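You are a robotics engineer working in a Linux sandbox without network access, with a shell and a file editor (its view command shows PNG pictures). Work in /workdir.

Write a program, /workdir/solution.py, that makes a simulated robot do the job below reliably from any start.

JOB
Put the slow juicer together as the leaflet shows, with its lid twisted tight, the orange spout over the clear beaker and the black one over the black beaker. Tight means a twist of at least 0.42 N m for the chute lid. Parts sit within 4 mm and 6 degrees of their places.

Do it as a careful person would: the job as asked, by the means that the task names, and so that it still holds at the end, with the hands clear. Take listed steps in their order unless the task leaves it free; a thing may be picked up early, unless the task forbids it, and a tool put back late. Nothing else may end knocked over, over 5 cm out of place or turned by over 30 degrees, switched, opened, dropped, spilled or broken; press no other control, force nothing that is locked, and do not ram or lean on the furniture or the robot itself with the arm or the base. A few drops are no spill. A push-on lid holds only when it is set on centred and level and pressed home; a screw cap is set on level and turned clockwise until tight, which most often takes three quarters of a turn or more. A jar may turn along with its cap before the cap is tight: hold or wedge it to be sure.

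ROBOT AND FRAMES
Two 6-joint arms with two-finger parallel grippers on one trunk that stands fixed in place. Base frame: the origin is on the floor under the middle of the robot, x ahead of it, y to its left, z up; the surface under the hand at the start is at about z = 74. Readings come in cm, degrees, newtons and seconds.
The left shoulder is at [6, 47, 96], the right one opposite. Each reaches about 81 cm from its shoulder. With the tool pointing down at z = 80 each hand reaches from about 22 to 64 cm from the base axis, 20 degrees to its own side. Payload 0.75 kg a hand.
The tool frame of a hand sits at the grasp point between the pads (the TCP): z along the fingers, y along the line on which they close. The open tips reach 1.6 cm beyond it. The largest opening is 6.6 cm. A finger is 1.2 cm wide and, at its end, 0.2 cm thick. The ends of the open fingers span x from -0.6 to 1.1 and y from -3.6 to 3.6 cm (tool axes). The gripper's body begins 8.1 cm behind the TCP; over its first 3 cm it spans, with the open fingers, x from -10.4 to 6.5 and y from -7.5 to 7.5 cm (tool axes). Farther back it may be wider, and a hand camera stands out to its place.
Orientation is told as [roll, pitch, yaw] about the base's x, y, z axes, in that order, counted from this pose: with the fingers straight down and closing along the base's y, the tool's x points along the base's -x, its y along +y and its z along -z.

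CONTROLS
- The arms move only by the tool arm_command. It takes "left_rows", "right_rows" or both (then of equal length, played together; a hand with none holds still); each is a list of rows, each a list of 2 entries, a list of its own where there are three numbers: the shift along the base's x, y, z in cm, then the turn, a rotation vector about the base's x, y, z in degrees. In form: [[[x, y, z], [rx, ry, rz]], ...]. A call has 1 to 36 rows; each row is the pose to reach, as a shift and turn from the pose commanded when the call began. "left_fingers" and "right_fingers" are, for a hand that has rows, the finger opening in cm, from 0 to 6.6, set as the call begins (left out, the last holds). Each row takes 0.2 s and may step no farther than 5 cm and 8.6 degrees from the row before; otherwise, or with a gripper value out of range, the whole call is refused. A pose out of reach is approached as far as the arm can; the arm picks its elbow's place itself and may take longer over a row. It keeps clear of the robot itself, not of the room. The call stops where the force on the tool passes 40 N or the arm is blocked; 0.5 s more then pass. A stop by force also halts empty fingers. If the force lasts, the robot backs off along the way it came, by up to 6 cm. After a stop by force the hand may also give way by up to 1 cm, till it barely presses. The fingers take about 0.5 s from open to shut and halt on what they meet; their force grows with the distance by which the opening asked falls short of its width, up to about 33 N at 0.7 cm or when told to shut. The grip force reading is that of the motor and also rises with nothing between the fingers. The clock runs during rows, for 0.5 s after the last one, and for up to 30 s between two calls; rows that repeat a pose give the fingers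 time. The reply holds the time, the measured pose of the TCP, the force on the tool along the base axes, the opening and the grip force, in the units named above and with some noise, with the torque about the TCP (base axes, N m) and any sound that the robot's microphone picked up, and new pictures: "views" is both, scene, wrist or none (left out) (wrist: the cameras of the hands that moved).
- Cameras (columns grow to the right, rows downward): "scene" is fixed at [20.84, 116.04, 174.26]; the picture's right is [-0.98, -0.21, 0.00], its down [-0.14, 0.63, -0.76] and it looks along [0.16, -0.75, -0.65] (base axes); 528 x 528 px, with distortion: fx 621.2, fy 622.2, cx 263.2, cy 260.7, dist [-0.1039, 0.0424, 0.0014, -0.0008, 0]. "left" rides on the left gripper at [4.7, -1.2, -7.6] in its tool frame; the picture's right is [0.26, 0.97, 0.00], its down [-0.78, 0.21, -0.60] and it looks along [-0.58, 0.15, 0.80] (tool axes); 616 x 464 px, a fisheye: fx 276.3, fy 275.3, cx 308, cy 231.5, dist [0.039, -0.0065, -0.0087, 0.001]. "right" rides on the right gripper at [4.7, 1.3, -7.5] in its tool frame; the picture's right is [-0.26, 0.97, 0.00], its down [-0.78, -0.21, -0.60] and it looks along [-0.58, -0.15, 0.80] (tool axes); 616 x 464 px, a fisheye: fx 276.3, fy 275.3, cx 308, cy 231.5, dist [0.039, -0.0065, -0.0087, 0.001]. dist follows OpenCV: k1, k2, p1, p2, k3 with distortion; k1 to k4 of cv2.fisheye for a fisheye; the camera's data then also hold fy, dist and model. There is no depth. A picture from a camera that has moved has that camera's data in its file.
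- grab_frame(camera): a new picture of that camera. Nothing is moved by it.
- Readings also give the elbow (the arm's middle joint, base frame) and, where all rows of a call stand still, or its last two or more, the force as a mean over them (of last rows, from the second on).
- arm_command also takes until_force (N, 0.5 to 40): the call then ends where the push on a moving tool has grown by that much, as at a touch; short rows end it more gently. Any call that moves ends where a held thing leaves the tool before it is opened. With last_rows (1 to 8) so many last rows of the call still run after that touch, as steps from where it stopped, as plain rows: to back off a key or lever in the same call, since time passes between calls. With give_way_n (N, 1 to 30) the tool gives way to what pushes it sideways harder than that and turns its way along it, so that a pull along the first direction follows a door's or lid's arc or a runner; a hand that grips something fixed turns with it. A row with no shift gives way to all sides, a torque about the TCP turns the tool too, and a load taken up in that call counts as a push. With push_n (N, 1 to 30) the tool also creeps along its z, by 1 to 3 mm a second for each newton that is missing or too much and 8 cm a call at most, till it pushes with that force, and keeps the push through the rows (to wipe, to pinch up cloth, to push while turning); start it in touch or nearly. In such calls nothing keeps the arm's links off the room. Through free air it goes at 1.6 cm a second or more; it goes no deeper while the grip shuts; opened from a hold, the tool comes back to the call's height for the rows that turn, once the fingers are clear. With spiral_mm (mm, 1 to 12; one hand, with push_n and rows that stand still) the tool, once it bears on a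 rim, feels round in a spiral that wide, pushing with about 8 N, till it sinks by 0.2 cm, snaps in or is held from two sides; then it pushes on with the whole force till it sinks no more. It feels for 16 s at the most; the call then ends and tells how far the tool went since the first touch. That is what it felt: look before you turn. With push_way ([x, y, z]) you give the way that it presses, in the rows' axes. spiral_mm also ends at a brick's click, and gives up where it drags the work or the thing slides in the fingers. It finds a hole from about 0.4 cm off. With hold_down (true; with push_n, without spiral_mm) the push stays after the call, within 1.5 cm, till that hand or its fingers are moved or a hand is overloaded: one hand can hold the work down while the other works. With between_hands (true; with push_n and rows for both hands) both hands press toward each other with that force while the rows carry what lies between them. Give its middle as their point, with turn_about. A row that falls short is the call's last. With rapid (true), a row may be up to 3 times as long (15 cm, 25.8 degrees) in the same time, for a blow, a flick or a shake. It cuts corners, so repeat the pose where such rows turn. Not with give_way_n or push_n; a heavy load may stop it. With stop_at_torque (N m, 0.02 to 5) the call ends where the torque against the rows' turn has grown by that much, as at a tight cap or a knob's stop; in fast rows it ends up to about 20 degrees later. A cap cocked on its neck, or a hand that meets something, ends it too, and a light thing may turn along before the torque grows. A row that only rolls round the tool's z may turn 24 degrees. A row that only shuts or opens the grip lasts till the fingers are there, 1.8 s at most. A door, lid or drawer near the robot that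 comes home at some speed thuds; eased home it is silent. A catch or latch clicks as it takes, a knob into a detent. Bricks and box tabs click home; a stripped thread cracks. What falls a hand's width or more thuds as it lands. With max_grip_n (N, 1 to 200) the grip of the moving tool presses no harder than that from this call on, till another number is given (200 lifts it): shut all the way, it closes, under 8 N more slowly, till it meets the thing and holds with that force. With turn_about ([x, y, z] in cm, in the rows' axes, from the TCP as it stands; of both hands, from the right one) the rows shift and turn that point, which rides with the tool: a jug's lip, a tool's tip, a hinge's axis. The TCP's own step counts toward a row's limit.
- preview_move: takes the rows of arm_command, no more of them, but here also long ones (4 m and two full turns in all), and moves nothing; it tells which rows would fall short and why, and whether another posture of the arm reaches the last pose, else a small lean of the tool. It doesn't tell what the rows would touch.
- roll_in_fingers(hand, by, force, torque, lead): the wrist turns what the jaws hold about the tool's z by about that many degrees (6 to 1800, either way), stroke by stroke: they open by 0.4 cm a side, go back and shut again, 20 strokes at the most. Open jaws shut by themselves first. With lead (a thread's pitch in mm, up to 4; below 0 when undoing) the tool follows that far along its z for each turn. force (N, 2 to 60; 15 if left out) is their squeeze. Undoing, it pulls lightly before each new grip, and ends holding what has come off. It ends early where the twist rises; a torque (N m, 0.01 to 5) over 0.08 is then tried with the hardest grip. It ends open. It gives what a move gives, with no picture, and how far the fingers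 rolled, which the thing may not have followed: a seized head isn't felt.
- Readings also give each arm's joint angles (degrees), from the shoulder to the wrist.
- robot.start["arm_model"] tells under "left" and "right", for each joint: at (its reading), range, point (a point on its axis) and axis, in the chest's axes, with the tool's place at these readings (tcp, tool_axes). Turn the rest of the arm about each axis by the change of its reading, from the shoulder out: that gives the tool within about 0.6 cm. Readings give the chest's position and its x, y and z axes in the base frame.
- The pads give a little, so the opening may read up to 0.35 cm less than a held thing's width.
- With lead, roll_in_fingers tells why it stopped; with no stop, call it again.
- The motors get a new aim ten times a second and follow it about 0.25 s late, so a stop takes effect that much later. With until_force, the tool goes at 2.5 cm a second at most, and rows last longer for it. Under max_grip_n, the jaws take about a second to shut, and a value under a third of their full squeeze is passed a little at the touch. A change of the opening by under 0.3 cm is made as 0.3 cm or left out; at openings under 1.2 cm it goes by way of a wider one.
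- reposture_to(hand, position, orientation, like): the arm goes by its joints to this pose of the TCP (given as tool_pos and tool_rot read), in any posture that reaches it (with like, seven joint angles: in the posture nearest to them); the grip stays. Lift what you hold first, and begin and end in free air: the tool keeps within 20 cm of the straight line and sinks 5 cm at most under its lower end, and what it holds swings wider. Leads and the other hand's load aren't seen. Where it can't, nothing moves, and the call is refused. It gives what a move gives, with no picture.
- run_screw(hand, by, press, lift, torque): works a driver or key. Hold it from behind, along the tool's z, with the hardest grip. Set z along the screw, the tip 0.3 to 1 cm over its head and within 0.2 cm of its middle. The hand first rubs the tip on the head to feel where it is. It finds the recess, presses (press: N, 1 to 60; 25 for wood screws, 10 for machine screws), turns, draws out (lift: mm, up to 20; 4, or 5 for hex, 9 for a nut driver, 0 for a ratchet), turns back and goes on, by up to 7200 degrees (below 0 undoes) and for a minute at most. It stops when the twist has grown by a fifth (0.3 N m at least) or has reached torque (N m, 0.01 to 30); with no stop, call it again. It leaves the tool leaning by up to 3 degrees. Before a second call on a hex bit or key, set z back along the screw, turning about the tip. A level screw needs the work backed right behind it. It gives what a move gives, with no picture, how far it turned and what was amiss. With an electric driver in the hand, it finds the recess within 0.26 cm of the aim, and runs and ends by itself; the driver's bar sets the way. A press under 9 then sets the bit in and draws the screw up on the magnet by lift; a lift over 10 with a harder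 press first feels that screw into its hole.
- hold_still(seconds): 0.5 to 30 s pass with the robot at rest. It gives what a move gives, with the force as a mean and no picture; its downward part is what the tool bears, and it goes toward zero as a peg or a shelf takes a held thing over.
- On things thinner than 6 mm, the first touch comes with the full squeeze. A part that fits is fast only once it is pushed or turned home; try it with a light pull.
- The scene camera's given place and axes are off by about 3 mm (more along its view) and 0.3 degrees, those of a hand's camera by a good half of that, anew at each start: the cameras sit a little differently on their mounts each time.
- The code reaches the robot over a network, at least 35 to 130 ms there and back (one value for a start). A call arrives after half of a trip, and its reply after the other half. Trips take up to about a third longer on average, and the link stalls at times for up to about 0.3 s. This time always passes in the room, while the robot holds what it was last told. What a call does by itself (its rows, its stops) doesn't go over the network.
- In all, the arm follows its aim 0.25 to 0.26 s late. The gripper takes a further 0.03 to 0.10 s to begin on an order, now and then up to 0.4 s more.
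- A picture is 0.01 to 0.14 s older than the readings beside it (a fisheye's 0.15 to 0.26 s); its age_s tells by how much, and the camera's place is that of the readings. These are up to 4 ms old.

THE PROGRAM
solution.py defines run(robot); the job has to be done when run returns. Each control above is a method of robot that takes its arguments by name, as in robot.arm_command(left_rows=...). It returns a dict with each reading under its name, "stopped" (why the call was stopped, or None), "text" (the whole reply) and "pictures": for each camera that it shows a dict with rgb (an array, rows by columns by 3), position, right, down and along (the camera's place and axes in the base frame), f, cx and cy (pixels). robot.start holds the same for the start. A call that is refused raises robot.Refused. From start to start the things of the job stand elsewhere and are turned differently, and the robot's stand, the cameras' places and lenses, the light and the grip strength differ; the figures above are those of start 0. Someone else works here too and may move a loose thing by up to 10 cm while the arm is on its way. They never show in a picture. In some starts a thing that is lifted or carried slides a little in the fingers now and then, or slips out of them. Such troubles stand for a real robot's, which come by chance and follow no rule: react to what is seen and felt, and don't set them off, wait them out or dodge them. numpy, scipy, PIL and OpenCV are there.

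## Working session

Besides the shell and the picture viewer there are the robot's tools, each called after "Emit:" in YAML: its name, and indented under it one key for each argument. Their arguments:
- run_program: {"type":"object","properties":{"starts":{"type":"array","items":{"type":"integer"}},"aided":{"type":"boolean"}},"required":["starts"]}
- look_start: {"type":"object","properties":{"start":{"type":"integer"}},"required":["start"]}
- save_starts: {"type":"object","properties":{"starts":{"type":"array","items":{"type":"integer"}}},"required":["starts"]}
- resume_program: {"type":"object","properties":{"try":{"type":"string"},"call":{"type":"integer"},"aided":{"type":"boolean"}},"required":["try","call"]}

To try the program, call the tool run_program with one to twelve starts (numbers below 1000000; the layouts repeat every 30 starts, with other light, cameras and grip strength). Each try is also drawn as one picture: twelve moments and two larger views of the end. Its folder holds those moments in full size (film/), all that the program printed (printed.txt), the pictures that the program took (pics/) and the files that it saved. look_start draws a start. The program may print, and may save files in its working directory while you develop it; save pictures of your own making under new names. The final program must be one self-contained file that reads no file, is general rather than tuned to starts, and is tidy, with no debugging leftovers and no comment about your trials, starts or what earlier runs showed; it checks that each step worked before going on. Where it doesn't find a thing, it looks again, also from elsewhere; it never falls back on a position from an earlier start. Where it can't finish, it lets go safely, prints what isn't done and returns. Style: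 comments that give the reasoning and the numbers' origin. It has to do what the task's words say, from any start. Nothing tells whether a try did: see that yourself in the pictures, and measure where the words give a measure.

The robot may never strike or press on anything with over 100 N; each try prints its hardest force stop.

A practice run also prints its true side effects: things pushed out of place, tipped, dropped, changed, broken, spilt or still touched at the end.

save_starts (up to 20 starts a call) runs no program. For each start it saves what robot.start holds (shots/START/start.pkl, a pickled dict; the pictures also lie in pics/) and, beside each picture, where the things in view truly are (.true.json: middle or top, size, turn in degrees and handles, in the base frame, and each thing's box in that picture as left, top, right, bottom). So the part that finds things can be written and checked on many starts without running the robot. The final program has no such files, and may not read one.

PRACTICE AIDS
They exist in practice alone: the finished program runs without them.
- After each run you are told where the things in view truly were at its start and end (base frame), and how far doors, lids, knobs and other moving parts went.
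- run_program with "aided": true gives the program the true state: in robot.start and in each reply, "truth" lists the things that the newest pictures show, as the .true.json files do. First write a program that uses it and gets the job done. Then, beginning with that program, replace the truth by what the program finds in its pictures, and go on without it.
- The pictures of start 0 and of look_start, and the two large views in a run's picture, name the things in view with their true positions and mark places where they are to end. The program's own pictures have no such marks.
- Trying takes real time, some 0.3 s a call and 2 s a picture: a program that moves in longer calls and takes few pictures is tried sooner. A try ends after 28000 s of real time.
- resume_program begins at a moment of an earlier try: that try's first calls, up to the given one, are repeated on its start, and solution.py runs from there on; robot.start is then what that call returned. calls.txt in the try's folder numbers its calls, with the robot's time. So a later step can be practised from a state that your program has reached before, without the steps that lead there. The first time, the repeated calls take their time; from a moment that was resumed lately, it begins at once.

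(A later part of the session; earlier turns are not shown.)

```bash
cd /workdir && cat src/c_shapes.py
```

```text
# ---------------------------------------------------------------- the parts' shapes

SPACING = 0.4  # between the points at which an edge is looked for
UNSEEN, OTHER, TOP, DARK, PALE, RED, ORANGE = range(7)  # colours; TOP is the table's


def circle(radius, height, count, first=0, last=360, middle=(0, 0)):
    a = np.radians(first + (last - first) * (np.arange(count) + 0.5) / count)
    return np.c_[middle[0] + radius * np.cos(a), middle[1] + radius * np.sin(a),
                 np.full(count, height)]


def ring(radius, height, first=0, last=360, faces=None):
    """A round edge. A row of an edge holds a point, its tangent and the normals of the two
    faces that meet there; if those are given (by their rise), it only counts as an outline."""
    count = int(np.radians(last - first) * max(radius / SPACING, 4))
    normals = [circle(np.cos(a), np.sin(a), count, first, last) * (faces is not None)
               for a in np.radians(faces or (0, 0))]
    return np.hstack([circle(radius, height, count, first, last),
                      circle(1, 0, count, first + 90, last + 90), *normals])


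def hoop(inner, outer, low, high, *arc):
    """The outline of a hoop; where two of its faces show, they are too alike to tell apart."""
    return [ring(inner, low, *arc, faces=(180, -90)), ring(outer, low, *arc, faces=(-90, 0)),
            ring(outer, high, *arc, faces=(0, 90)), ring(inner, high, *arc, faces=(90, 180))]


def line(begin, end, faces=(np.zeros(3), np.zeros(3))):
    way = np.subtract(end, begin, dtype=float)
    count = int(np.linalg.norm(way) / SPACING) + 1
    points = begin + way * ((np.arange(count) + 0.5) / count)[:, None]
    return np.c_[points, np.tile(np.r_[unit(way), faces[0], faces[1]], (count, 1))]


def prism(corners, low, high):
    """Edges of an upright prism, its corners given anticlockwise."""
    corners = np.c_[corners, np.zeros(len(corners))]
    after = np.roll(corners, -1, axis=0)
    sides = unit(np.cross(after - corners, UP))
    edges = []
    for a, b, side, before in zip(corners, after, sides, np.roll(sides, 1, axis=0)):
        edges += [line(a + low * UP, b + low * UP, (side, -UP)),
                  line(a + high * UP, b + high * UP, (side, UP)),
                  line(a + low * UP, a + high * UP, (side, before))]
    return np.vstack(edges)


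def block(first, last, half, low, high, inner):
    """Edges of a box along x, less those of the end (0 or 1) by which it is fixed."""
    edges = prism([(first, -half), (last, -half), (last, half), (first, half)], low, high)
    return edges[abs(edges[:, 0] - (first, last)[inner]) > 0.01]


def helix(turns, heights, radii):
    """Points and tangents of a right-handed helix from the x axis on, its radius by height."""
    shares = np.linspace(0, 1, 48 * turns)
    z = heights[0] + shares * (heights[-1] - heights[0])
    a, r = 2 * np.pi * turns * shares, np.interp(z, heights, radii)
    points = np.c_[r * np.cos(a), r * np.sin(a), z]
    return np.c_[points, unit(np.gradient(points, axis=0))]


class Shape:
    """A part in its own frame, whose origin is the middle of its underside.

    walls: lines of (radius, height) that, turned about the axis, hide what lies behind them;
        a third number shifts the axis along x
    edges: the edges that show well
    flanks: (radius, height, radius, height) of the walls whose outline shows well
    mark: a colour and points that have it, by which it is told from the other parts
    slants: the angles at which it may come to lie after a fall; flat parts stay upright
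    sole: its mark from beneath, if it may come to stand on its head
    keys: more such marks, each with a weight, that tell how it is turned
    bulk: (x, radius, height) of upright cylinders that enclose it, if one is too coarse
    bead: the middle line of a round bead on it, and that bead's radius
    inside: a shape that shows through its walls from close by
    """

    def __init__(self, walls, edges, flanks, mark,
                 slants=(), sole=None, keys=(), bulk=None, bead=None, inside=None):
        self.walls = np.array([[*a[:2], *b[:2], sum(a[2:])]
                               for wall in walls for a, b in zip(wall, wall[1:])])
        self.edges = np.vstack(edges)
        self.flanks, self.mark, self.sole, self.keys = flanks, mark, sole, keys
        self.slants, self.bead, self.inside = slants, bead, inside
        self.radius = self.walls[:, [0, 2]].max()
        self.height = self.walls[:, [1, 3]].max()
        self.reach = np.hypot(self.edges[:, 0], self.edges[:, 1]).max()
        self.bulk = bulk or [(0, self.reach, self.height)]
        self.round = not bead and not any(x for x, _, _ in self.bulk)
        self.skin = np.vstack([circle(r, z, 14, middle=(x, 0))
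                               for x, r, top in self.bulk for z in (0, top)])
        self.middle = UP * self.height / 2
        self.upended = pose(2 * self.middle, about_y(180))

    def resting(self, axes):
        """Its pose with these axes, its middle over the origin and its lowest point at 0."""
        r, z = self.walls[:, :4].reshape(-1, 2).T
        height = (r * np.hypot(*axes[2, :2]) - z * axes[2, 2]).max()
        if self.bead:
            height = max(height, self.bead[1] - (self.bead[0][:, :3] @ axes[2]).min())
        return pose(UP * height - axes @ self.middle * [1, 1, 0], axes)

    def fallen(self):
        """Its poses on the table after a fall, other than upright."""
        ways = [*itertools.product(range(0, 360, 30), self.slants), *[(0, 180)] * bool(self.sole)]
        return [self.resting(about_z(angle) @ about_y(slant)) for angle, slant in ways]

    def outline(self, eye):
        """Points and tangents of the edges that may show from a place."""
        way = eye - self.edges[:, :3]
        facing = (way * self.edges[:, 6:9]).sum(1) * (way * self.edges[:, 9:]).sum(1)
        edges = [self.edges[facing <= 0]]
        for r1, z1, r2, z2 in self.flanks:
            grazing = (r1 + (r2 - r1) * (eye[2] - z1) / (z2 - z1)) / np.hypot(eye[0], eye[1])
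            for side in (-1, 1) if abs(grazing) < 0.95 else ():
                out = toward(heading(eye) + side * np.degrees(np.arccos(grazing)))
                edges.append(line(r1 * out + z1 * UP, r2 * out + z2 * UP))
        edges = [edge[:, :6] for edge in edges]
        if self.bead:
            middle, radius = self.bead
            out = radius * unit(np.cross(middle[:, 3:], eye - middle[:, :3]))
            edges += [middle + np.c_[side * out, 0 * out] for side in (-1, 1)]
        return np.hsplit(np.vstack(edges), 2)

    def hides(self, eye, points):
        """Which lines of sight pass through a wall (each a cone, or flat)."""
        r1, z1, r2, z2, shift = self.walls.T[:, :, None]
        length = np.linalg.norm(eye - points, axis=1)
        (x, y, z), (dx, dy, dz) = points.T, (eye - points).T / length
        x = x - shift
        slope = (r2 - r1) / np.where(z2 == z1, 1e-5, z2 - z1)
        r, dr = r1 + slope * (z - z1), slope * dz
        a = dx * dx + dy * dy - dr * dr + 1e-12
        b = x * dx + y * dy - r * dr
        root = np.sqrt(np.maximum(b * b - a * (x * x + y * y - r * r), 0))
        hidden = np.zeros(len(points), bool)
        for t in ((root - b) / a, (-root - b) / a):
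            share = (z + t * dz - z1) / np.where(z2 == z1, 1e-5, z2 - z1)
            hidden |= ((root > 0.01) & (t > 0.15) & (t < length)
                       & (share > 0) & (share < 1)).any(0)
        if self.bead:
            to = self.bead[0][:, None, :3] - points
            t = (to * np.c_[dx, dy, dz]).sum(2)
            hidden |= ((t > 0.5) & ((to**2).sum(2) - t**2 < (0.95 * self.bead[1]) ** 2)).any(0)
        return hidden


class Stack:
    """Shapes, each with its pose, taken as one. Fitted alone, a part might take a neighbour's
    rim for its own."""

    inside = None

    def __init__(self, parts):
        self.parts = [(shape, place, np.linalg.inv(place)) for shape, place in parts]

    def outline(self, eye):
        edges = [(place, shape.outline(apply(back, eye))) for shape, place, back in self.parts]
        return (np.vstack([apply(place, points) for place, (points, _) in edges]),
                np.vstack([tangents @ place[:3, :3].T for place, (_, tangents) in edges]))

    def hides(self, eye, points):
        hidden = np.zeros(len(points), bool)
        for shape, _, back in self.parts:
            hidden[~hidden] = shape.hides(apply(back, eye), apply(back, points[~hidden]))
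        return hidden


def rim(gap):
    """Half of the rim on the base's deck, and the gap for a spout at which it begins."""
    first, last = gap + 22.5, gap + 157.5
    ends = [line(r * toward(a) + DECK * UP, r * toward(a) + (DECK + 0.66) * UP,
                 (toward(a + face), out * toward(a)))
            for a, face in ((first, -90), (last, 90)) for r, out in ((5.22, -1), (5.56, 1))]
    return [ring(5.56, DECK, gap - 20, gap + 20), *ends,
            *hoop(5.22, 5.56, DECK, DECK + 0.66, first, last)]


def beaker(colour):
    """Through the clear one, the inner side of the wall shows more strongly than the outer."""
    inner = [(0, 0.3), (2.58, 0.3), (2.58, 6.48)]
    inside = Shape([inner], [ring(2.58, 0.3, faces=(-90, 0))], [(2.58, 0.3, 2.58, 6.2)], None)
    return Shape([[*inner[1:], (2.87, 6.48), (2.87, 0), (0, 0)]],
                 [ring(2.87, 0), ring(2.87, 6.48), ring(2.58, 6.48)], [(2.87, 0, 2.87, 6.48)],
                 (colour, np.r_[circle(2.2, 0.6, 10), circle(2.2, 6.0, 10)]),
                 slants=[90], inside=inside if colour == PALE else None)


def auger():
    """A domed body with a knob, and three turns of a round flight whose ends are cut off."""
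    body = [(2.43, 0), (2.52, 3.47), (1.45, 5.64), (0.76, 6.05), (0.76, 7.62)]
    flanks = [(*a, *b) for a, b in zip(body, body[1:])]
    rises = [np.degrees(np.arctan2(r1 - r2, z2 - z1)) for r1, z1, r2, z2 in flanks]
    flight, thick = helix(3, [0.49, 3.47, 5.25], [2.52, 2.56, 1.74]), 0.29
    cut = ring(thick, 0)[::2, [0, 2, 1, 3, 5, 4, 6, 7, 8, 9, 10, 11]]  # upright, in the x-z plane
    return Shape([[(0, 0), *body, (0, 7.62)]],
                 [ring(*body[0], faces=(-90, 0)), ring(*body[1], faces=rises[:2]),
                  ring(*body[2], faces=rises[1:3]), ring(*body[3]), ring(*body[4]),
                  *(cut + np.r_[end, np.zeros(9)] for end in flight[[0, -1], :3])], flanks,
                 (ORANGE, np.r_[circle(1.9, 0.7, 10), circle(1.9, 3.5, 10), circle(0.3, 7, 3)]),
                 slants=[90, 113], bulk=[(0, 2.85, 5.5), (0, 0.8, 7.7)], bead=(flight, thick))


TRAY = np.vstack([circle(3.56, 0, 6, a - 9, a + 99, (x * 9.78, y * 2.6))[:, :2]
                  for a, x, y in ((0, 1, 1), (90, -1, 1), (180, -1, -1), (270, 1, -1))])
SEAT = 9.15  # from the base's axis to the middle of a beaker's seat
DECK = 9.48  # height of the base's top

# The sizes were measured on the parts. The base's x axis points to the juice beaker's seat,
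# and the chamber's along its orange spout.
SHAPES = {
    "base": Shape(
        [[(5.56, 1.1), (5.56, DECK + 0.66), (5.22, DECK + 0.66), (5.22, DECK), (0.67, DECK),
          (0.67, 13.05), (0.4, 13.4)],
         *([(3.1, 1.1, x), (3.1, 1.6, x), (3.35, 1.6, x)] for x in (-SEAT, SEAT))],
        [prism(TRAY, 0.08, 1.13), ring(5.59, 1.13), *rim(0), *rim(180)],
        [(5.56, 1.13, 5.56, DECK), (0.67, 10.8, 0.67, 13.0)],
        (RED, np.r_[circle(4.2, DECK, 12), circle(2.5, DECK, 6)]),
        bulk=[(0, 5.7, 10.3), (0, 0.7, 13.5), (-8, 6.8, 1.6), (0, 6.8, 1.4), (8, 6.8, 1.6)]),
    "pulp beaker": beaker(DARK),
    "juice beaker": beaker(PALE),
    "seal": Shape(
        [[(0.77, 0), (1.46, 0), (1.5, 0.84), (1.42, 0.95), (0.77, 0.86), (0.77, 0)]],
        [ring(1.46, 0), ring(1.5, 0.84), ring(1.42, 0.95, faces=(45, 90)), ring(0.77, 0.86)],
        [(1.5, 0.1, 1.5, 0.85)],
        (ORANGE, circle(1.15, 0.8, 12))),
    "chamber": Shape(
        [[(1.64, 0), (4.99, 0), (4.99, 7.39), (4.7, 7.39), (4.7, 0.1), (1.64, 0.1)]],
        [ring(4.99, 0), ring(4.99, 7.39), ring(4.7, 7.39), ring(1.64, 0.1),
         block(4.95, 6.52, 1.66, 0, 1.48, inner=0), block(6.52, 8.74, 0.91, 0, 1.51, inner=0),
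         block(-8.76, -4.95, 1.65, 0, 2.51, inner=1)],
        [(4.99, 0, 4.99, 7.39)],
        (PALE, np.r_[circle(4.3, 0.4, 14), circle(3.0, 0.4, 10)]),
        keys=[(ORANGE, line((5.5, 0, 1), (8.4, 0, 1)), 1.0),
              (DARK, line((-8.4, 0, 1.5), (-5.5, 0, 1.5)), 0.4)],  # much else is dark, too
        bulk=[(0, 5.05, 7.5), (5.6, 1.9, 1.5), (7.8, 1.3, 1.5), (-7.3, 2.3, 2.6)]),
    "cage": Shape(
        [[(4.06, 0), (4.38, 0), (4.38, 0.66), (4.06, 0.66), (4.06, 0)],
         [(4.12, 5.49), (4.52, 5.49), (4.52, 6.33), (4.12, 6.33), (4.12, 5.49)]],
        [*hoop(4.06, 4.38, 0, 0.66), *hoop(4.12, 4.52, 5.49, 6.33)], [],
        (PALE, np.r_[circle(4.2, 0.4, 12), circle(4.35, 6.0, 20)])),
    "strainer": Shape(
        [[(1.65, 0), (3.3, 0), (3.87, 5.81), (4.0, 5.81), (4.0, 6.73), (3.7, 6.73),
          (3.08, 0.26), (1.65, 0.26)]],
        [ring(3.3, 0), ring(4.0, 5.81), ring(4.0, 6.73), ring(3.7, 6.73), ring(1.65, 0.26),
         ring(1.65, 0, faces=(180, -90))],
        [(3.3, 0, 3.87, 5.81), (4.0, 5.81, 4.0, 6.73)],
        (DARK, circle(3.55, 6.2, 20)), slants=[83], sole=(DARK, circle(2.5, 0, 20))),
    "auger": auger(),
    "lid": Shape(
        [[(2.1, 0.9), (5.48, 0), (5.48, 1.21), (2.37, 1.21), (2.37, 6.49), (2.1, 6.49),
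          (2.1, 0.9)]],
        [ring(5.48, 0), ring(5.48, 1.21), ring(2.37, 1.21), ring(2.37, 6.49), ring(2.1, 6.49)],
        [(5.48, 0, 5.48, 1.21), (2.37, 1.21, 2.37, 6.49)],
        (PALE, np.r_[circle(4.8, 1.21, 16), circle(3.5, 1.21, 10)]),
        bulk=[(0, 5.55, 1.3), (0, 2.4, 6.6)]),
    "funnel": Shape(
        [[(2.45, 0), (2.75, 0), (2.75, 1.2), (4.56, 3.27), (4.27, 3.27), (2.52, 1.43),
          (2.09, 1.43), (2.45, 0)]],
        [ring(2.75, 0), ring(4.56, 3.27), ring(2.09, 1.43)],
        [(2.75, 0, 2.75, 1.2), (2.75, 1.2, 4.56, 3.25)],
        (RED, circle(3.8, 2.9, 20))),
    "pusher": Shape(
        [[(0, 0), (1.86, 0), (1.9, 4.78), (2.3, 4.78), (2.3, 5.1), (1.06, 5.1),
          (1.06, 6.6), (1.35, 7.05), (1.35, 7.66), (0, 7.66)]],
        [ring(1.86, 0), ring(2.3, 4.78), ring(2.3, 5.1), ring(1.06, 5.1), ring(1.35, 7.66)],
        [(1.9, 0.1, 1.9, 4.78), (1.06, 5.1, 1.06, 6.6), (1.35, 7.05, 1.35, 7.66)],
        (DARK, np.r_[circle(1.4, 0.6, 8), circle(1.7, 5.0, 8), circle(0.7, 7.2, 4)]), slants=[85]),
}

# A finger, section by section from its tip (tool axes): z, x from, x to, how far its inner
# side lies behind the pad, and its thickness.
FINGER = np.array([[1.7, -0.1, 0.8, 0, 0.15], [-3.3, -2.0, 1.75, 0.25, 2.0],
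                   [-4.4, -2.5, 2.6, 0.3, 2.3], [-5.5, -2.7, 2.8, 0.35, 2.4],
                   [-8.0, -2.2, 2.2, 0.6, 2.5]])


def finger_sections(opening, side, levels):
    """The four corners of one finger's sections at these levels of the tool's z."""
    low, high, inset, thick = (np.interp(-levels, -FINGER[:, 0], c) for c in FINGER.T[1:])
    inner = opening / 2 + inset
    return np.stack([np.c_[x, side * y, levels] for x in (low, high)
                     for y in (inner, inner + thick)], axis=1)
```

```bash
cd /workdir && cat src/d_view.py
```

```text
# ---------------------------------------------------------------- pictures

BINS = 8  # edges are told apart by their direction, in steps of 180 / BINS degrees


def camera_pose(picture):
    u, _, vt = np.linalg.svd(np.array([picture["right"], picture["down"], picture["along"]]).T)
    return pose(picture["position"], u @ vt)


class View:
    """A picture of a hand's camera: its edges and colours, less what the fingers hide."""

    def __init__(self, picture, arm):
        self.arm = arm
        self.focus = np.array([picture["f"], picture["fy"]])
        self.middle = np.array([picture["cx"], picture["cy"]])
        self.bend = np.r_[picture["dist"][3::-1], 1]
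        self.rgb = cv2.GaussianBlur(np.asarray(picture["rgb"], np.float32), (0, 0), 0.8)
        self.size = np.array(self.rgb.shape[1::-1])
        self.free = self.find_free()
        self.gaps = self.find_edges()
        self.colours = self.find_colours()

    def project(self, points):
        """Pixels of points in the camera's frame, by OpenCV's fisheye model."""
        off = np.hypot(points[..., 0], points[..., 1]) + 1e-9
        angle = np.minimum(np.arctan2(off, points[..., 2]), 1.5)
        scale = angle * np.polyval(self.bend, angle * angle) / off
        return points[..., :2] * scale[..., None] * self.focus + self.middle

    def at(self, image, pixels, *layer):
        """An image's values at pixels; outside, those of its rim, which counts as hidden."""
        index = np.clip(pixels + 0.5, 0, self.size - 1).astype(int)
        return image[(*layer, index[..., 1], index[..., 0])]

    def find_free(self):
        free = np.zeros(self.rgb.shape[:2], np.uint8)
        cv2.circle(free, self.middle.astype(int).tolist(), int(self.size[0] / 2), 1, -1)
        free[[0, -1]] = free[:, [0, -1]] = 0
        for side in (-1, 1):
            sections = finger_sections(self.arm.width, side, np.linspace(1.7, -8, 20))
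            corners = self.project(apply(inverse(self.arm.mount), sections)).astype(np.int32)
            for pair in zip(corners, corners[1:]):
                cv2.fillConvexPoly(free, cv2.convexHull(np.vstack(pair)), 0)
        # The camera sits up to 2 mm off its given place, some 6 px at the fingers.
        return cv2.erode(free, cv2.getStructuringElement(cv2.MORPH_ELLIPSE, (15, 15))) > 0

    def find_edges(self):
        """For each direction, every pixel's distance to the nearest edge that runs so."""
        dx, dy = (cv2.Sobel(self.rgb, cv2.CV_32F, *d, scale=1 / 8) for d in ((1, 0), (0, 1)))
        xx, yy, xy = (dx * dx).sum(2), (dy * dy).sum(2), (dx * dy).sum(2)
        angle = 0.5 * np.arctan2(2 * xy, xx - yy)
        # Contrast is taken relative to brightness, so that edges in the shade count too.
        strength = np.sqrt(xx + yy) * 250 / (self.rgb.mean(2) + 120)
        self.faint = max(3.5, 3.5 * np.percentile(strength[self.free], 35))
        gx, gy = ((20 * strength * f(angle)).astype(np.int16) for f in (np.cos, np.sin))
        edge = (cv2.Canny(gx, gy, 20 * self.faint, 32 * self.faint, L2gradient=True) > 0)
        edge &= self.free
        step = angle * BINS / np.pi
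        return np.array([cv2.distanceTransform(
            (~edge | (abs((step - k + BINS / 2) % BINS - BINS / 2) > 1)).astype(np.uint8),
            cv2.DIST_L2, 3) for k in range(BINS)])

    def gap(self, pixels, normals):
        """How far from each pixel the nearest edge with that normal is."""
        bins = np.round(np.arctan2(normals[..., 1], normals[..., 0]) * BINS / np.pi).astype(int)
        return self.at(self.gaps, pixels, bins % BINS)

    def offsets(self, pixels, normals, reach):
        """How far along each normal the nearest edge lies, to a fraction of a pixel."""
        steps = np.arange(-reach - 1.5, reach + 1.6, 0.5)
        across = pixels[:, None] + steps[:, None] * normals[:, None]
        along = normals[:, None, ::-1] * [1, -1]
        strip = np.mean([cv2.remap(self.rgb, (across + k * along).astype(np.float32), None,
                                   cv2.INTER_LINEAR) for k in (-1.5, 0, 1.5)], axis=0)
        slope = np.linalg.norm(strip[:, 4:] - strip[:, :-4], axis=2) / 2
        before, here, after = slope[:, :-2], slope[:, 1:-1], slope[:, 2:]
        contrast = here * 250 / (strip[:, 3:-3].mean(2) + 120) / self.faint
        peak = (here >= before) & (here > after) & (contrast > 0.8)
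        worth = peak * np.minimum(contrast, 4) * np.exp(-(steps[3:-3] / reach) ** 2)
        best = np.arange(len(pixels)), worth.argmax(1)
        fine = (before - after)[best] / np.minimum((before + after - 2 * here)[best], -1e-6)
        return np.where(peak.any(1), steps[3:-3][best[1]] + fine / 4, np.inf)

    def find_colours(self):
        """Names each pixel's colour. Cast and brightness differ from camera to camera and
        across a picture, so all is taken relative to the yellow of the table near by."""
        small = self.rgb[::4, ::4]
        red, green, blue = np.moveaxis(small, 2, 0)
        yellow = (self.free[::4, ::4] & (np.minimum(red, green) > 1.12 * blue)
                  & (green > 0.75 * red)) * (green / 255) ** 4
        sums = cv2.GaussianBlur(np.dstack([small, np.ones_like(red)]) * yellow[..., None],
                                (0, 0), 10)
        sums += 0.02 * sums.mean((0, 1)) + 1e-6 * np.float32([190, 180, 120, 1])
        top = cv2.resize(sums[..., :3] / sums[..., 3:], self.size)
        red, green, blue = np.moveaxis((self.rgb + 10) / (top + 10), 2, 0)
        warm, cold = np.log(red / green), np.log(blue / green)
        # The bounds lie between the values that the parts show in all kinds of light.
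        return np.select(
            [~self.free, warm > 0.68, (warm > 0.22) & (cold < -0.15), warm > 0.22,
             green < 0.44, cold > 0.07, cold > -0.3],
            [UNSEEN, RED, ORANGE, OTHER, DARK, PALE, TOP], OTHER)

    def in_sight(self, shape, place, others):
        """The edges of a part that neither the fingers nor others hide, and their share."""
        eye = inverse(place)[:3, 3]
        points, tangents = shape.outline(eye)
        own = ~shape.hides(eye, points)
        points, tangents = points[own], tangents[own]
        if shape.inside and np.linalg.norm(eye) < 25:
            points, tangents = map(np.vstack, zip((points, tangents), shape.inside.outline(eye)))
        seen = apply(place, points)
        keep = self.at(self.free, self.project(seen))
        for other, other_place in others:
            back = inverse(other_place)
            keep[keep] = ~other.hides(back[:3, 3], apply(back, seen[keep]))
        return points[keep], tangents[keep], keep.mean()

    def share_of(self, colour, points):
        """The share of points (camera frame) that have a colour, and the share that show."""
        found = self.at(self.colours, self.project(points))
        shown = (found != UNSEEN).mean(-1)
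        return (found == colour).mean(-1) / np.maximum(shown, 0.3), shown


class Match:
    """A part's edges fitted to a picture, from a guess of its pose in the camera's frame.

    step: from the guess to the fitted pose; weight: the inverse of its covariance;
    count: how many points of its edges should show, and shown: what share of all that is;
    share, sharp, close: the share of those that have an edge within 1.5 px, that have a clear
    one, and that have one within some 0.6 px.
    """

    def __init__(self, view, shape, guess, spread, others=()):
        self.view, self.shape, self.guess, self.others = view, shape, guess, others
        self.prior = np.linalg.inv(spread)
        self.step, self.weight = np.zeros(6), np.zeros((6, 6))
        self.share = self.sharp = self.close = self.count = self.shown = 0
        if self.search(np.linalg.cholesky(spread)):
            self.refine()
        self.pose = guess @ nudge(self.step)

    def sample(self):
        """Pixels and normals of the edges in sight, and how the pixels move with the step."""
        place = self.guess @ nudge(self.step)
        points, tangents, self.shown = self.view.in_sight(self.shape, place, self.others)
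        pixels, self.count = self.view.project(apply(place, points)), len(points)
        way = unit(self.view.project(apply(place, points + 0.01 * tangents)) - pixels)
        moves = [self.view.project(apply(self.guess @ nudge(self.step + small), points)) - pixels
                 for small in 0.01 * np.eye(6)]
        return pixels, way[:, ::-1] * [1, -1], np.stack(moves, axis=2) / 0.01

    def search(self, root):
        """Tries many poses, then more around the best, each round finer than the last."""
        dice = np.random.default_rng(0)
        kept = np.zeros((1, 6))
        for scale in (1.3, 0.6, 0.3, 0.15, 0.07):
            pixels, normals, moves = self.sample()
            if self.count < 12:
                return False
            few = slice(None, None, self.count // 120 + 1)
            pixels, normals, moves = pixels[few], normals[few], moves[few]
            slack = np.sqrt(((np.einsum("ni,nij->nj", normals, moves) @ root) ** 2).sum(1).mean())
            slack = np.clip(0.35 * scale * slack, 1.2, 8)
            tries = np.r_[kept, kept[dice.integers(len(kept), size=700)]
                          + scale * dice.standard_normal((700, 6)) @ root.T]
            moved = pixels + ((tries - self.step) @ moves.reshape(-1, 6).T).reshape(
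                len(tries), -1, 2)
            gaps = self.view.gap(moved, normals)
            # A full match is worth about as much as a step of ten standard deviations.
            worth = (50 * (1 / (1 + (gaps / slack) ** 2)).mean(1)
                     - 0.5 * ((tries @ self.prior) * tries).sum(1))
            kept = tries[np.argsort(-worth)[:int(6 + 20 * scale)]]
            self.step = kept[0]
        return True

    def refine(self):
        """Gauss-Newton steps on the edges' distances; those far off count for little."""
        for reach in (4, 3, 2.5, 2):
            pixels, normals, moves = self.sample()
            if self.count < 12:
                self.share = 0
                return
            offsets = self.view.offsets(pixels, normals, reach)
            self.share = np.mean(abs(offsets) < 1.5)
            self.close = np.mean(1 / (1 + (offsets / 0.6) ** 2))
            self.sharp = np.mean(self.view.gap(pixels, normals) < 1.6)
            found = np.isfinite(offsets)
            rows, offsets = np.einsum("ni,nij->nj", normals, moves)[found], offsets[found]
            # Neighbouring points err alike, so each is given a standard deviation of 1.5 px.
            weighted = rows.T / (1 + (2.5 * offsets / reach) ** 2) / 1.5**2
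            self.weight = weighted @ rows
            self.pull = weighted @ offsets + self.weight @ self.step
            self.step = np.linalg.solve(self.weight + self.prior, self.pull)

    def holds(self):
        """A true fit finds two thirds of its edges or more; clutter gives about half."""
        return self.quality() > 0.625

    def quality(self):
        enough = self.count >= 80 or (self.count >= 25 and self.shown > 0.3)
        return enough * (self.share + self.sharp) / 2

    def likeness(self):
        """How much this looks like the part on the table: edges, colour, table nearly all round."""
        view, beneath = self.view, inverse(self.pose)[2, 3] < 0
        colour, points = beneath and self.shape.sole or self.shape.mark
        if self.shown < 0.7 or self.count < 20:
            return 0.0
        inside = view.share_of(colour, apply(self.pose, points))[0]
        pixels = view.project(apply(self.pose, self.shape.edges[:, :3]))
        ways = circle(1, 0, 40)[:, :2]
        around = view.at(view.colours, pixels[(pixels @ ways.T).argmax(0)] + 4 * ways)
        around = (around == TOP).sum() / max((around != UNSEEN).sum(), 28)
        return self.share * np.sqrt(self.sharp * inside * min(around / 0.8, 1))
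```

```bash
cd /workdir && cat src/e_world.py
```

```text
# ---------------------------------------------------------------- where things are

TABLE = 74.0
GRID = np.dstack(np.broadcast_arrays(*np.mgrid[16:90:0.6, -70:82:0.6], TABLE))
SURE = 0.8  # a part that is taken for a similar one fits with a quality of 0.7 or so
FLAT = np.array([0, 0, 0.03, 0.2, 0.2, 0])  # how truly a part stands on the table
ASLANT = np.array([0, 0, 0.2, 3, 3, 5])  # and how truly it lies there
# The leaflet is an A3 sheet that leans back; its origin is the middle of its foot.
LEAFLET = np.array([(0, -21, 0), (0, 21, 0), (13.5, 21, 26.5), (13.5, -21, 26.5)])


def lies(place):
    return bool(30 < lean(place) < 150)


def rest(place):
    return ASLANT if lies(place) else FLAT


class Thing:
    """A part. Its pose is kept relative to its holder: an arm, the base, or None (the room)."""

    def __init__(self, name, slot):
        self.name, self.shape, self.slot = name, SHAPES[name], slot
        self.holder = self.local = self.grip = None
        self.trust = 0  # the quality of its last fits
        self.fell = False  # it has slipped from a hand, and need not be upright


class World:
    """A Kalman filter over the parts' poses and the arms' errors.

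    The hands truly lie degrees away from where they are read, nearly as if each joint had a
    fixed offset. Every fitted part tells of these offsets, and of its camera's mounting.
    """

    def __init__(self, arms):
        self.arms = arms
        slots = (slice(k, k + 6) for k in itertools.count(0, 6))
        self.joints = {arm: next(slots) for arm in arms}
        self.mounts = {arm: next(slots) for arm in arms}
        self.things = {name: Thing(name, next(slots)) for name in SHAPES}
        self.mean = np.zeros(next(slots).start)
        self.cover = np.zeros((len(self.mean),) * 2)
        self.last = {arm: arm.q for arm in arms}
        self.bare = np.zeros(GRID.shape[:2], bool)
        self.leaflet = pose((200, 0, 0))  # out of everyone's way until it is found
        for arm in arms:
            self.loosen(self.joints[arm], [1.2, 1.0, 1.2, 3.0, 2.5, 2.5])
            self.loosen(self.mounts[arm], [0.12, 0.12, 0.15, 0.2, 0.2, 0.2])

    def loosen(self, slot, deviations):
        self.cover[slot, slot] += np.diag(deviations) ** 2

    def shake(self, thing, deviations):
        """Adds doubt to a thing's pose, along the room's axes."""
        self.cover[thing.slot, thing.slot] += doubt(deviations, self.frame(thing), self.pivot(thing))

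    def pivot(self, thing):
        """The point about which a thing would turn: between the pads, or else its middle."""
        if thing.holder in self.arms:
            return apply(inverse(self.frame(thing)) @ self.frame(thing.holder), UP)
        return thing.shape.middle

    def put(self, thing, place, deviations, holder=None):
        """Forgets where a thing was and takes it to be at this pose."""
        thing.holder = holder
        thing.local = inverse(self.frame(holder)) @ place
        self.mean[thing.slot] = self.cover[thing.slot] = self.cover[:, thing.slot] = 0
        self.shake(thing, deviations)

    def jolt(self):
        """A touch may shift the base a little, and the parts on it within their play."""
        base = self.things["base"]
        self.shake(base, [0.07, 0.07, 0, 0, 0, 0.2])
        for thing in self.known():
            if thing.holder is base:
                self.shake(thing, [0.05, 0.05, 0.02, 0.2, 0.2, 1])

    def forget(self, thing):
        thing.fell |= thing.holder in self.arms
        thing.holder, thing.local, thing.trust = None, None, 0

    def frame(self, what, mean=None):
        """The true pose of a thing or of an arm's tool."""
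        mean = self.mean if mean is None else mean
        if what is None:
            return np.eye(4)
        if what in self.joints:
            return what.forward(what.q + mean[self.joints[what]])
        return self.frame(what.holder, mean) @ what.local @ nudge(mean[what.slot])

    def camera(self, arm, mean=None):
        mean = self.mean if mean is None else mean
        return self.frame(arm, mean) @ arm.mount @ nudge(mean[self.mounts[arm]])

    def joints_for(self, arm, tool):
        """The readings at which the tool truly has this pose, or None."""
        q = arm.backward(tool)
        return None if q is None else q - self.mean[self.joints[arm]]

    def known(self):
        return [thing for thing in self.things.values() if thing.local is not None]

    def drift(self, arm):
        """The offsets change a little with the posture: some 0.3 degrees over a long move."""
        travel = np.abs(arm.q - self.last[arm]).max()
        self.loosen(self.joints[arm], np.full(6, 0.02 + 0.03 * np.sqrt(travel)))
        self.last[arm] = arm.q

    def expect(self, arm, thing):
        """A thing's pose before a camera, and how it changes with the filter's state."""
        def seen(mean):
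            return inverse(self.camera(arm, mean)) @ self.frame(thing, mean)

        guess = seen(self.mean)
        slots, link = [self.mounts[arm], self.joints[arm]], thing
        while isinstance(link, Thing):
            slots, link = slots + [link.slot], link.holder
        change = np.zeros((6, len(self.mean)))
        for k in np.r_[tuple(slots)]:
            mean = self.mean.copy()
            mean[k] += 0.01
            change[:, k] = step_of(inverse(guess) @ seen(mean)) / 0.01
        return guess, change

    def sure(self):
        return [thing for thing in self.known() if thing.holder or thing.trust > SURE]

    def in_the_way(self, arm, thing, guess, among=None):
        """The other things that may hide some of it, with their poses before the camera."""
        def bearing(shape, place):
            middle = apply(place, shape.middle)
            size = np.hypot(shape.reach, shape.height / 2) / np.linalg.norm(middle)
            return unit(middle), np.arcsin(min(size, 1))

        back, others = inverse(self.camera(arm)), []
        way, size = bearing(thing.shape, guess)
        for other in self.known() if among is None else among:
            place = back @ self.frame(other)
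            other_way, other_size = bearing(other.shape, place)
            if other is not thing and np.arccos(min(way @ other_way, 1)) < size + other_size:
                others.append((other.shape, place))
        return others

    def match(self, view, thing):
        """Fits a thing where the filter expects it, within its doubt."""
        guess, change = self.expect(view.arm, thing)
        spread = change @ self.cover @ change.T + self.noise(thing, guess)
        if thing.shape.round:
            spread[5] = spread[:, 5] = 0
            spread[5, 5] = 1e-4
        shape = thing.shape
        if thing.name == "seal" and thing.holder is view.arm:  # rubber gives between the pads
            across = self.frame(view.arm)[:3, 1] @ self.frame(thing)[:3, :3]
            squash = 1 - view.arm.width / (2 * shape.radius)
            shape = Stack([(shape, pose(axes=np.eye(3) - squash * np.outer(across, across)))])
        match = Match(view, shape, guess, spread, self.in_the_way(view.arm, thing, guess))
        match.change = change
        return match

    def match_stack(self, view):
        """Fits the base with all that is on it, which brings the single fits near enough."""
        base = self.things["base"]
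        parts = [thing for thing in self.known() if thing.holder is base]
        if not parts:
            return
        guess, change = self.expect(view.arm, base)
        back, camera = inverse(self.frame(base)), inverse(self.camera(view.arm))
        stack = Stack([(thing.shape, back @ self.frame(thing)) for thing in [base, *parts]])
        others = [(thing.shape, camera @ self.frame(thing)) for thing in self.known()
                  if thing is not base and thing not in parts]
        noise = np.diag([0.12, 0.12, 0.12, 0.5, 0.5, 1]) ** 2
        fit = Match(view, stack, guess, change @ self.cover @ change.T + noise, others)
        if fit.holds():
            self.update(change, noise, fit)

    def regain(self, view, thing, first):
        """Fits a thing that may have slid in the fingers or got stuck on its way down, from
        many guesses; the auger's go all round. Keeps the best if it clearly beats the first."""
        place = self.frame(thing)
        pivot = pose(apply(place, self.pivot(thing)))
        wide = [0.4, 0.4, 0.7, 8, 8, 8] if thing.holder else rest(place) + [0.4, 0.4, 0, 0, 0, 6]
        before = thing.local, self.mean.copy(), self.cover.copy()
        # Among the many rims of the stack, some wrong pose always fits a little better.
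        mark = first.close + 0.11 if thing.holder is self.things["base"] else 0
        best = max(mark, first.close * first.holds() + 0.02), None, first
        dice = np.random.default_rng(0)
        for k in range(16):
            guess = pivot @ nudge(dice.normal(0, wide) * (k % 2)) @ inverse(pivot) @ place
            if thing.shape.bead:
                guess = guess @ pose(axes=about_z(k // 2 * 45 + k % 2 * 22))
            self.put(thing, guess, np.multiply(wide, [0.7] * 5 + [1.5]), thing.holder)
            fit = self.match(view, thing)
            if fit.holds() and fit.close > best[0]:
                best = fit.close, (thing.local, self.mean.copy(), self.cover.copy()), fit
        thing.local, self.mean, self.cover = best[1] or before
        return best[2]

    @staticmethod
    def noise(thing, guess):
        """What a fit is off by at best: half a pixel sideways, and in range what half a pixel
        and 0.1 mm make of the part's apparent size (the lens has 276 px to the radian)."""
        eye = inverse(guess)[:3, 3] - thing.shape.middle
        pixel = np.linalg.norm(eye) / 276
        noise = np.diag(np.repeat([0.02 + pixel / 2, 0.3 + 25 * pixel / thing.shape.reach], 3)) ** 2
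        noise[:3, :3] += np.outer(eye, eye) * ((0.01 + pixel / 2) / thing.shape.radius) ** 2
        return noise

    def learn(self, thing, match):
        self.update(match.change, self.noise(thing, match.guess), match)

    def update(self, change, noise, match):
        """The filter's update, in information form since a fit may leave some ways open."""
        spread = change @ self.cover @ change.T + noise
        gain = self.cover @ change.T @ np.linalg.inv(np.eye(6) + match.weight @ spread)
        self.mean = self.mean + gain @ match.pull
        cover = self.cover - gain @ match.weight @ change @ self.cover
        self.cover = (cover + cover.T) / 2

    def columns(self, thing):
        """Upright cylinders (x, y, top, radius) that enclose a thing."""
        place, shape = self.frame(thing), thing.shape
        if lean(place) > 30:
            radius = np.hypot(shape.reach, shape.height / 2)
            return [(*apply(place, shape.middle) + UP * shape.reach, radius)]
        return [(*apply(place, (x, 0, top)), radius) for x, radius, top in shape.bulk]

    def apart(self, thing, points):
        """How far points lie from a thing, seen from above."""
        return np.min([np.linalg.norm(points[..., :2] - (x, y), axis=-1) - radius
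                       for x, y, _, radius in self.columns(thing)], axis=0)

    def overlooks(self, arm, points):
        """Whether a camera looks down on points by 20 degrees at least. At a flatter angle
        things run into each other and into the background, and their range is a guess."""
        return unit(self.camera(arm)[:3, 3] - points)[..., 2] > np.sin(np.radians(20))

    def candidates(self, view, thing, stance, count):
        """The few places on the table at which a thing's colour shows best."""
        back = inverse(self.camera(view.arm))
        colour, points = thing.shape.sole if lean(stance) > 150 else thing.shape.mark
        points = apply(stance, points)
        wide = np.hypot(*apply(stance, thing.shape.skin)[:, :2].T).max()
        around = circle((wide if lies(stance) else thing.shape.radius) + 1.3,
                        points[:, 2].mean(), 16)
        near = view.share_of(colour, apply(back, GRID[:, :, None] + points[::6]))[0] > 0.3
        inside, shown = view.share_of(colour, apply(back, GRID[near][:, None] + points))
        outside = view.share_of(colour, apply(back, GRID[near][:, None] + around))[0]
        worth = np.zeros(near.shape)
        worth[near] = (inside - 0.8 * outside) * (shown > 0.6)
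        worth = cv2.GaussianBlur(worth, (0, 0), 0.7) * self.overlooks(view.arm, GRID)
        for other in self.sure():
            if other is not thing and other.holder not in self.arms:
                worth[self.apart(other, GRID) < thing.shape.radius / 2] = 0
        peaks = (worth == maximum_filter(worth, 7)) & (worth > 0.25)
        return [back @ pose(place) @ stance
                for place in GRID[peaks][np.argsort(-worth[peaks])[:count]]]

    def turnings(self, view, thing, guess):
        """The turns of a guess that are worth trying, and by how much each may be off."""
        now = heading((self.camera(view.arm) @ guess)[:, 0])
        if thing.name == "base":  # it faces the robot, with the juice to the right
            return np.arange(-126, -50, 18) - now, 7
        if not thing.shape.keys:
            return ([0], 0.01) if thing.shape.round else ([0, 120, 240], 30)
        turns = np.arange(0, 360, 6)
        worth = np.array([sum(weight * np.prod(view.share_of(
            colour, apply(guess @ pose(axes=about_z(a)), key[:, :3])))
            for colour, key, weight in thing.shape.keys) for a in turns])
        best = heading(sum(toward(a) for a in turns[worth > worth.max() - 0.1]))
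        return best + np.array([-30, -15, 0, 15, 30]), 7

    def spot(self, view, thing):
        """The best fit of a thing anywhere on the table in this picture, or None."""
        def fitted(guess, spin):
            # The colour places it to a cm across the view; the camera's pose may be degrees
            # off, which also makes the range doubtful by some per cent.
            eye, place = inverse(guess)[:3, 3], self.camera(view.arm) @ guess
            spread = doubt([0.7, 0.7, 0.7, 3, 3, 12 * lies(place)], place, shape.middle)
            spread[:3, :3] += np.outer(eye, eye) * 0.05**2
            spread[5, 5] += spin**2
            others = self.in_the_way(view.arm, thing, guess, self.sure())
            return Match(view, shape, guess, spread, others)

        shape, fits = thing.shape, []
        guesses = self.candidates(view, thing, np.eye(4), 5)
        for stance in shape.fallen() if thing.fell else ():
            guesses += self.candidates(view, thing, stance, 2)
        for guess in guesses:
            for _ in range(2):
                turns, spin = self.turnings(view, thing, guess)
                fit = max((fitted(guess @ pose(axes=about_z(angle)), spin) for angle in turns),
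                          key=lambda match: match.close)
                guess = fit.pose
            # Among so many more guesses a wrong one fits better, so they have to do more.
            fit.worth = fit.likeness() - 0.12 * (lean(self.camera(view.arm) @ fit.pose) > 30)
            fits.append(fit)
        return max(fits, key=lambda fit: fit.worth, default=None)

    def adopt(self, view, thing, fit):
        """Takes a thing to rest on the table where it was spotted, unless another one fits
        there better; one that fits worse was taken for it. Tells whether it did."""
        camera, shape = self.camera(view.arm), thing.shape
        place = camera @ fit.pose
        axes, height = place[:3, :3], apply(shape.resting(place[:3, :3]), shape.middle)[2]
        if not lies(place):
            axes = about_z(heading(place[:, 0])) @ turn([180 * (lean(place) > 90), 0, 0])
            height = shape.height / 2
        ray = apply(place, shape.middle) - camera[:3, 3]
        middle = camera[:3, 3] + ray * (TABLE + height - camera[2, 3]) / ray[2]
        rivals = [other for other in self.known() if other is not thing and other.holder is None
                  and self.apart(other, middle) < shape.radius / 2]
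        if any(other.trust > fit.quality() - 0.05 for other in [thing, *rivals]):
            return False
        for other in rivals:
            self.forget(other)
        self.put(thing, pose(middle - axes @ shape.middle, axes), rest(place) + [3, 3, 0, 0, 0, 5])
        fit.guess, fit.change = self.expect(view.arm, thing)
        fit.pull = fit.weight @ step_of(inverse(fit.guess) @ fit.pose)
        self.learn(thing, fit)
        thing.trust = fit.quality()
        return True

    def read(self, view, focus=None):
        """Learns from all known things that show, with most care from one of them, and looks
        for those that are missing or in doubt. Gives the things that it saw."""
        self.drift(view.arm)
        self.match_stack(view)
        fits = {}
        for thing in sorted(self.known(), key=lambda t: (t is focus, -t.shape.reach)):
            if thing.holder in self.arms and thing.holder is not view.arm:
                continue
            fit = self.match(view, thing)
            good = 1 if thing.shape.bead else 0.68 if thing.holder in self.arms else 0.85
            if thing is focus and fit.quality() < good:
                fit = self.regain(view, thing, fit)
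            if fit.holds():
                self.learn(thing, fit)
                fits[thing] = fit
            plain = fit.shown > 0.6 and self.overlooks(view.arm, self.frame(thing)[:3, 3])
            if plain or thing is focus:
                thing.trust = fit.holds() * ((thing.trust or fit.quality()) + fit.quality()) / 2
        missed = [thing for thing in self.things.values() if thing not in self.sure()]
        while missed:
            # The likest first: it then keeps a similar part from being taken for it.
            found = {thing: self.spot(view, thing) for thing in missed}
            found = {thing: fit for thing, fit in found.items() if fit and fit.worth > 0.56}
            missed = sorted(found, key=lambda thing: found[thing].worth)
            if missed:
                thing = missed.pop()
                if self.adopt(view, thing, found[thing]):
                    fits[thing] = found[thing]
        self.map_table(view)
        return {thing: fit for thing, fit in fits.items() if thing.local is not None}

    def map_table(self, view):
        """Notes where bare table shows."""
        view.back = inverse(self.camera(view.arm))
        self.bare |= view.at(view.colours, view.project(apply(view.back, GRID))) == TOP

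    def place_leaflet(self, views):
        """Takes the leaflet to stand where its outline meets most edges, behind the base."""
        outline = np.vstack([line(a, b)[3::6, :6] for a, b in zip(LEAFLET, np.roll(LEAFLET, 1, 0))])
        spots = np.mgrid[8:34:0.8, -20:45:0.8, :1].reshape(3, -1).T
        spots += self.frame(self.things["base"])[:3, 3]
        best = -np.inf
        for axes in map(about_z, range(-18, 19, 2)):
            points, worth = spots[:, None] + outline[:, :3] @ axes.T, 0
            for view in views:
                pixels, ahead = (view.project(apply(view.back, points + step))
                                 for step in (0, 0.1 * outline[:, 3:] @ axes.T))
                near = 1 / (1 + (view.gap(pixels, (ahead - pixels)[..., ::-1] * [1, -1]) / 4) ** 2)
                worth += (view.at(view.free, pixels) * (near - 0.4)).sum(1)
            if worth.max() > best:
                best, self.leaflet = worth.max(), pose(spots[worth.argmax()], axes)
```

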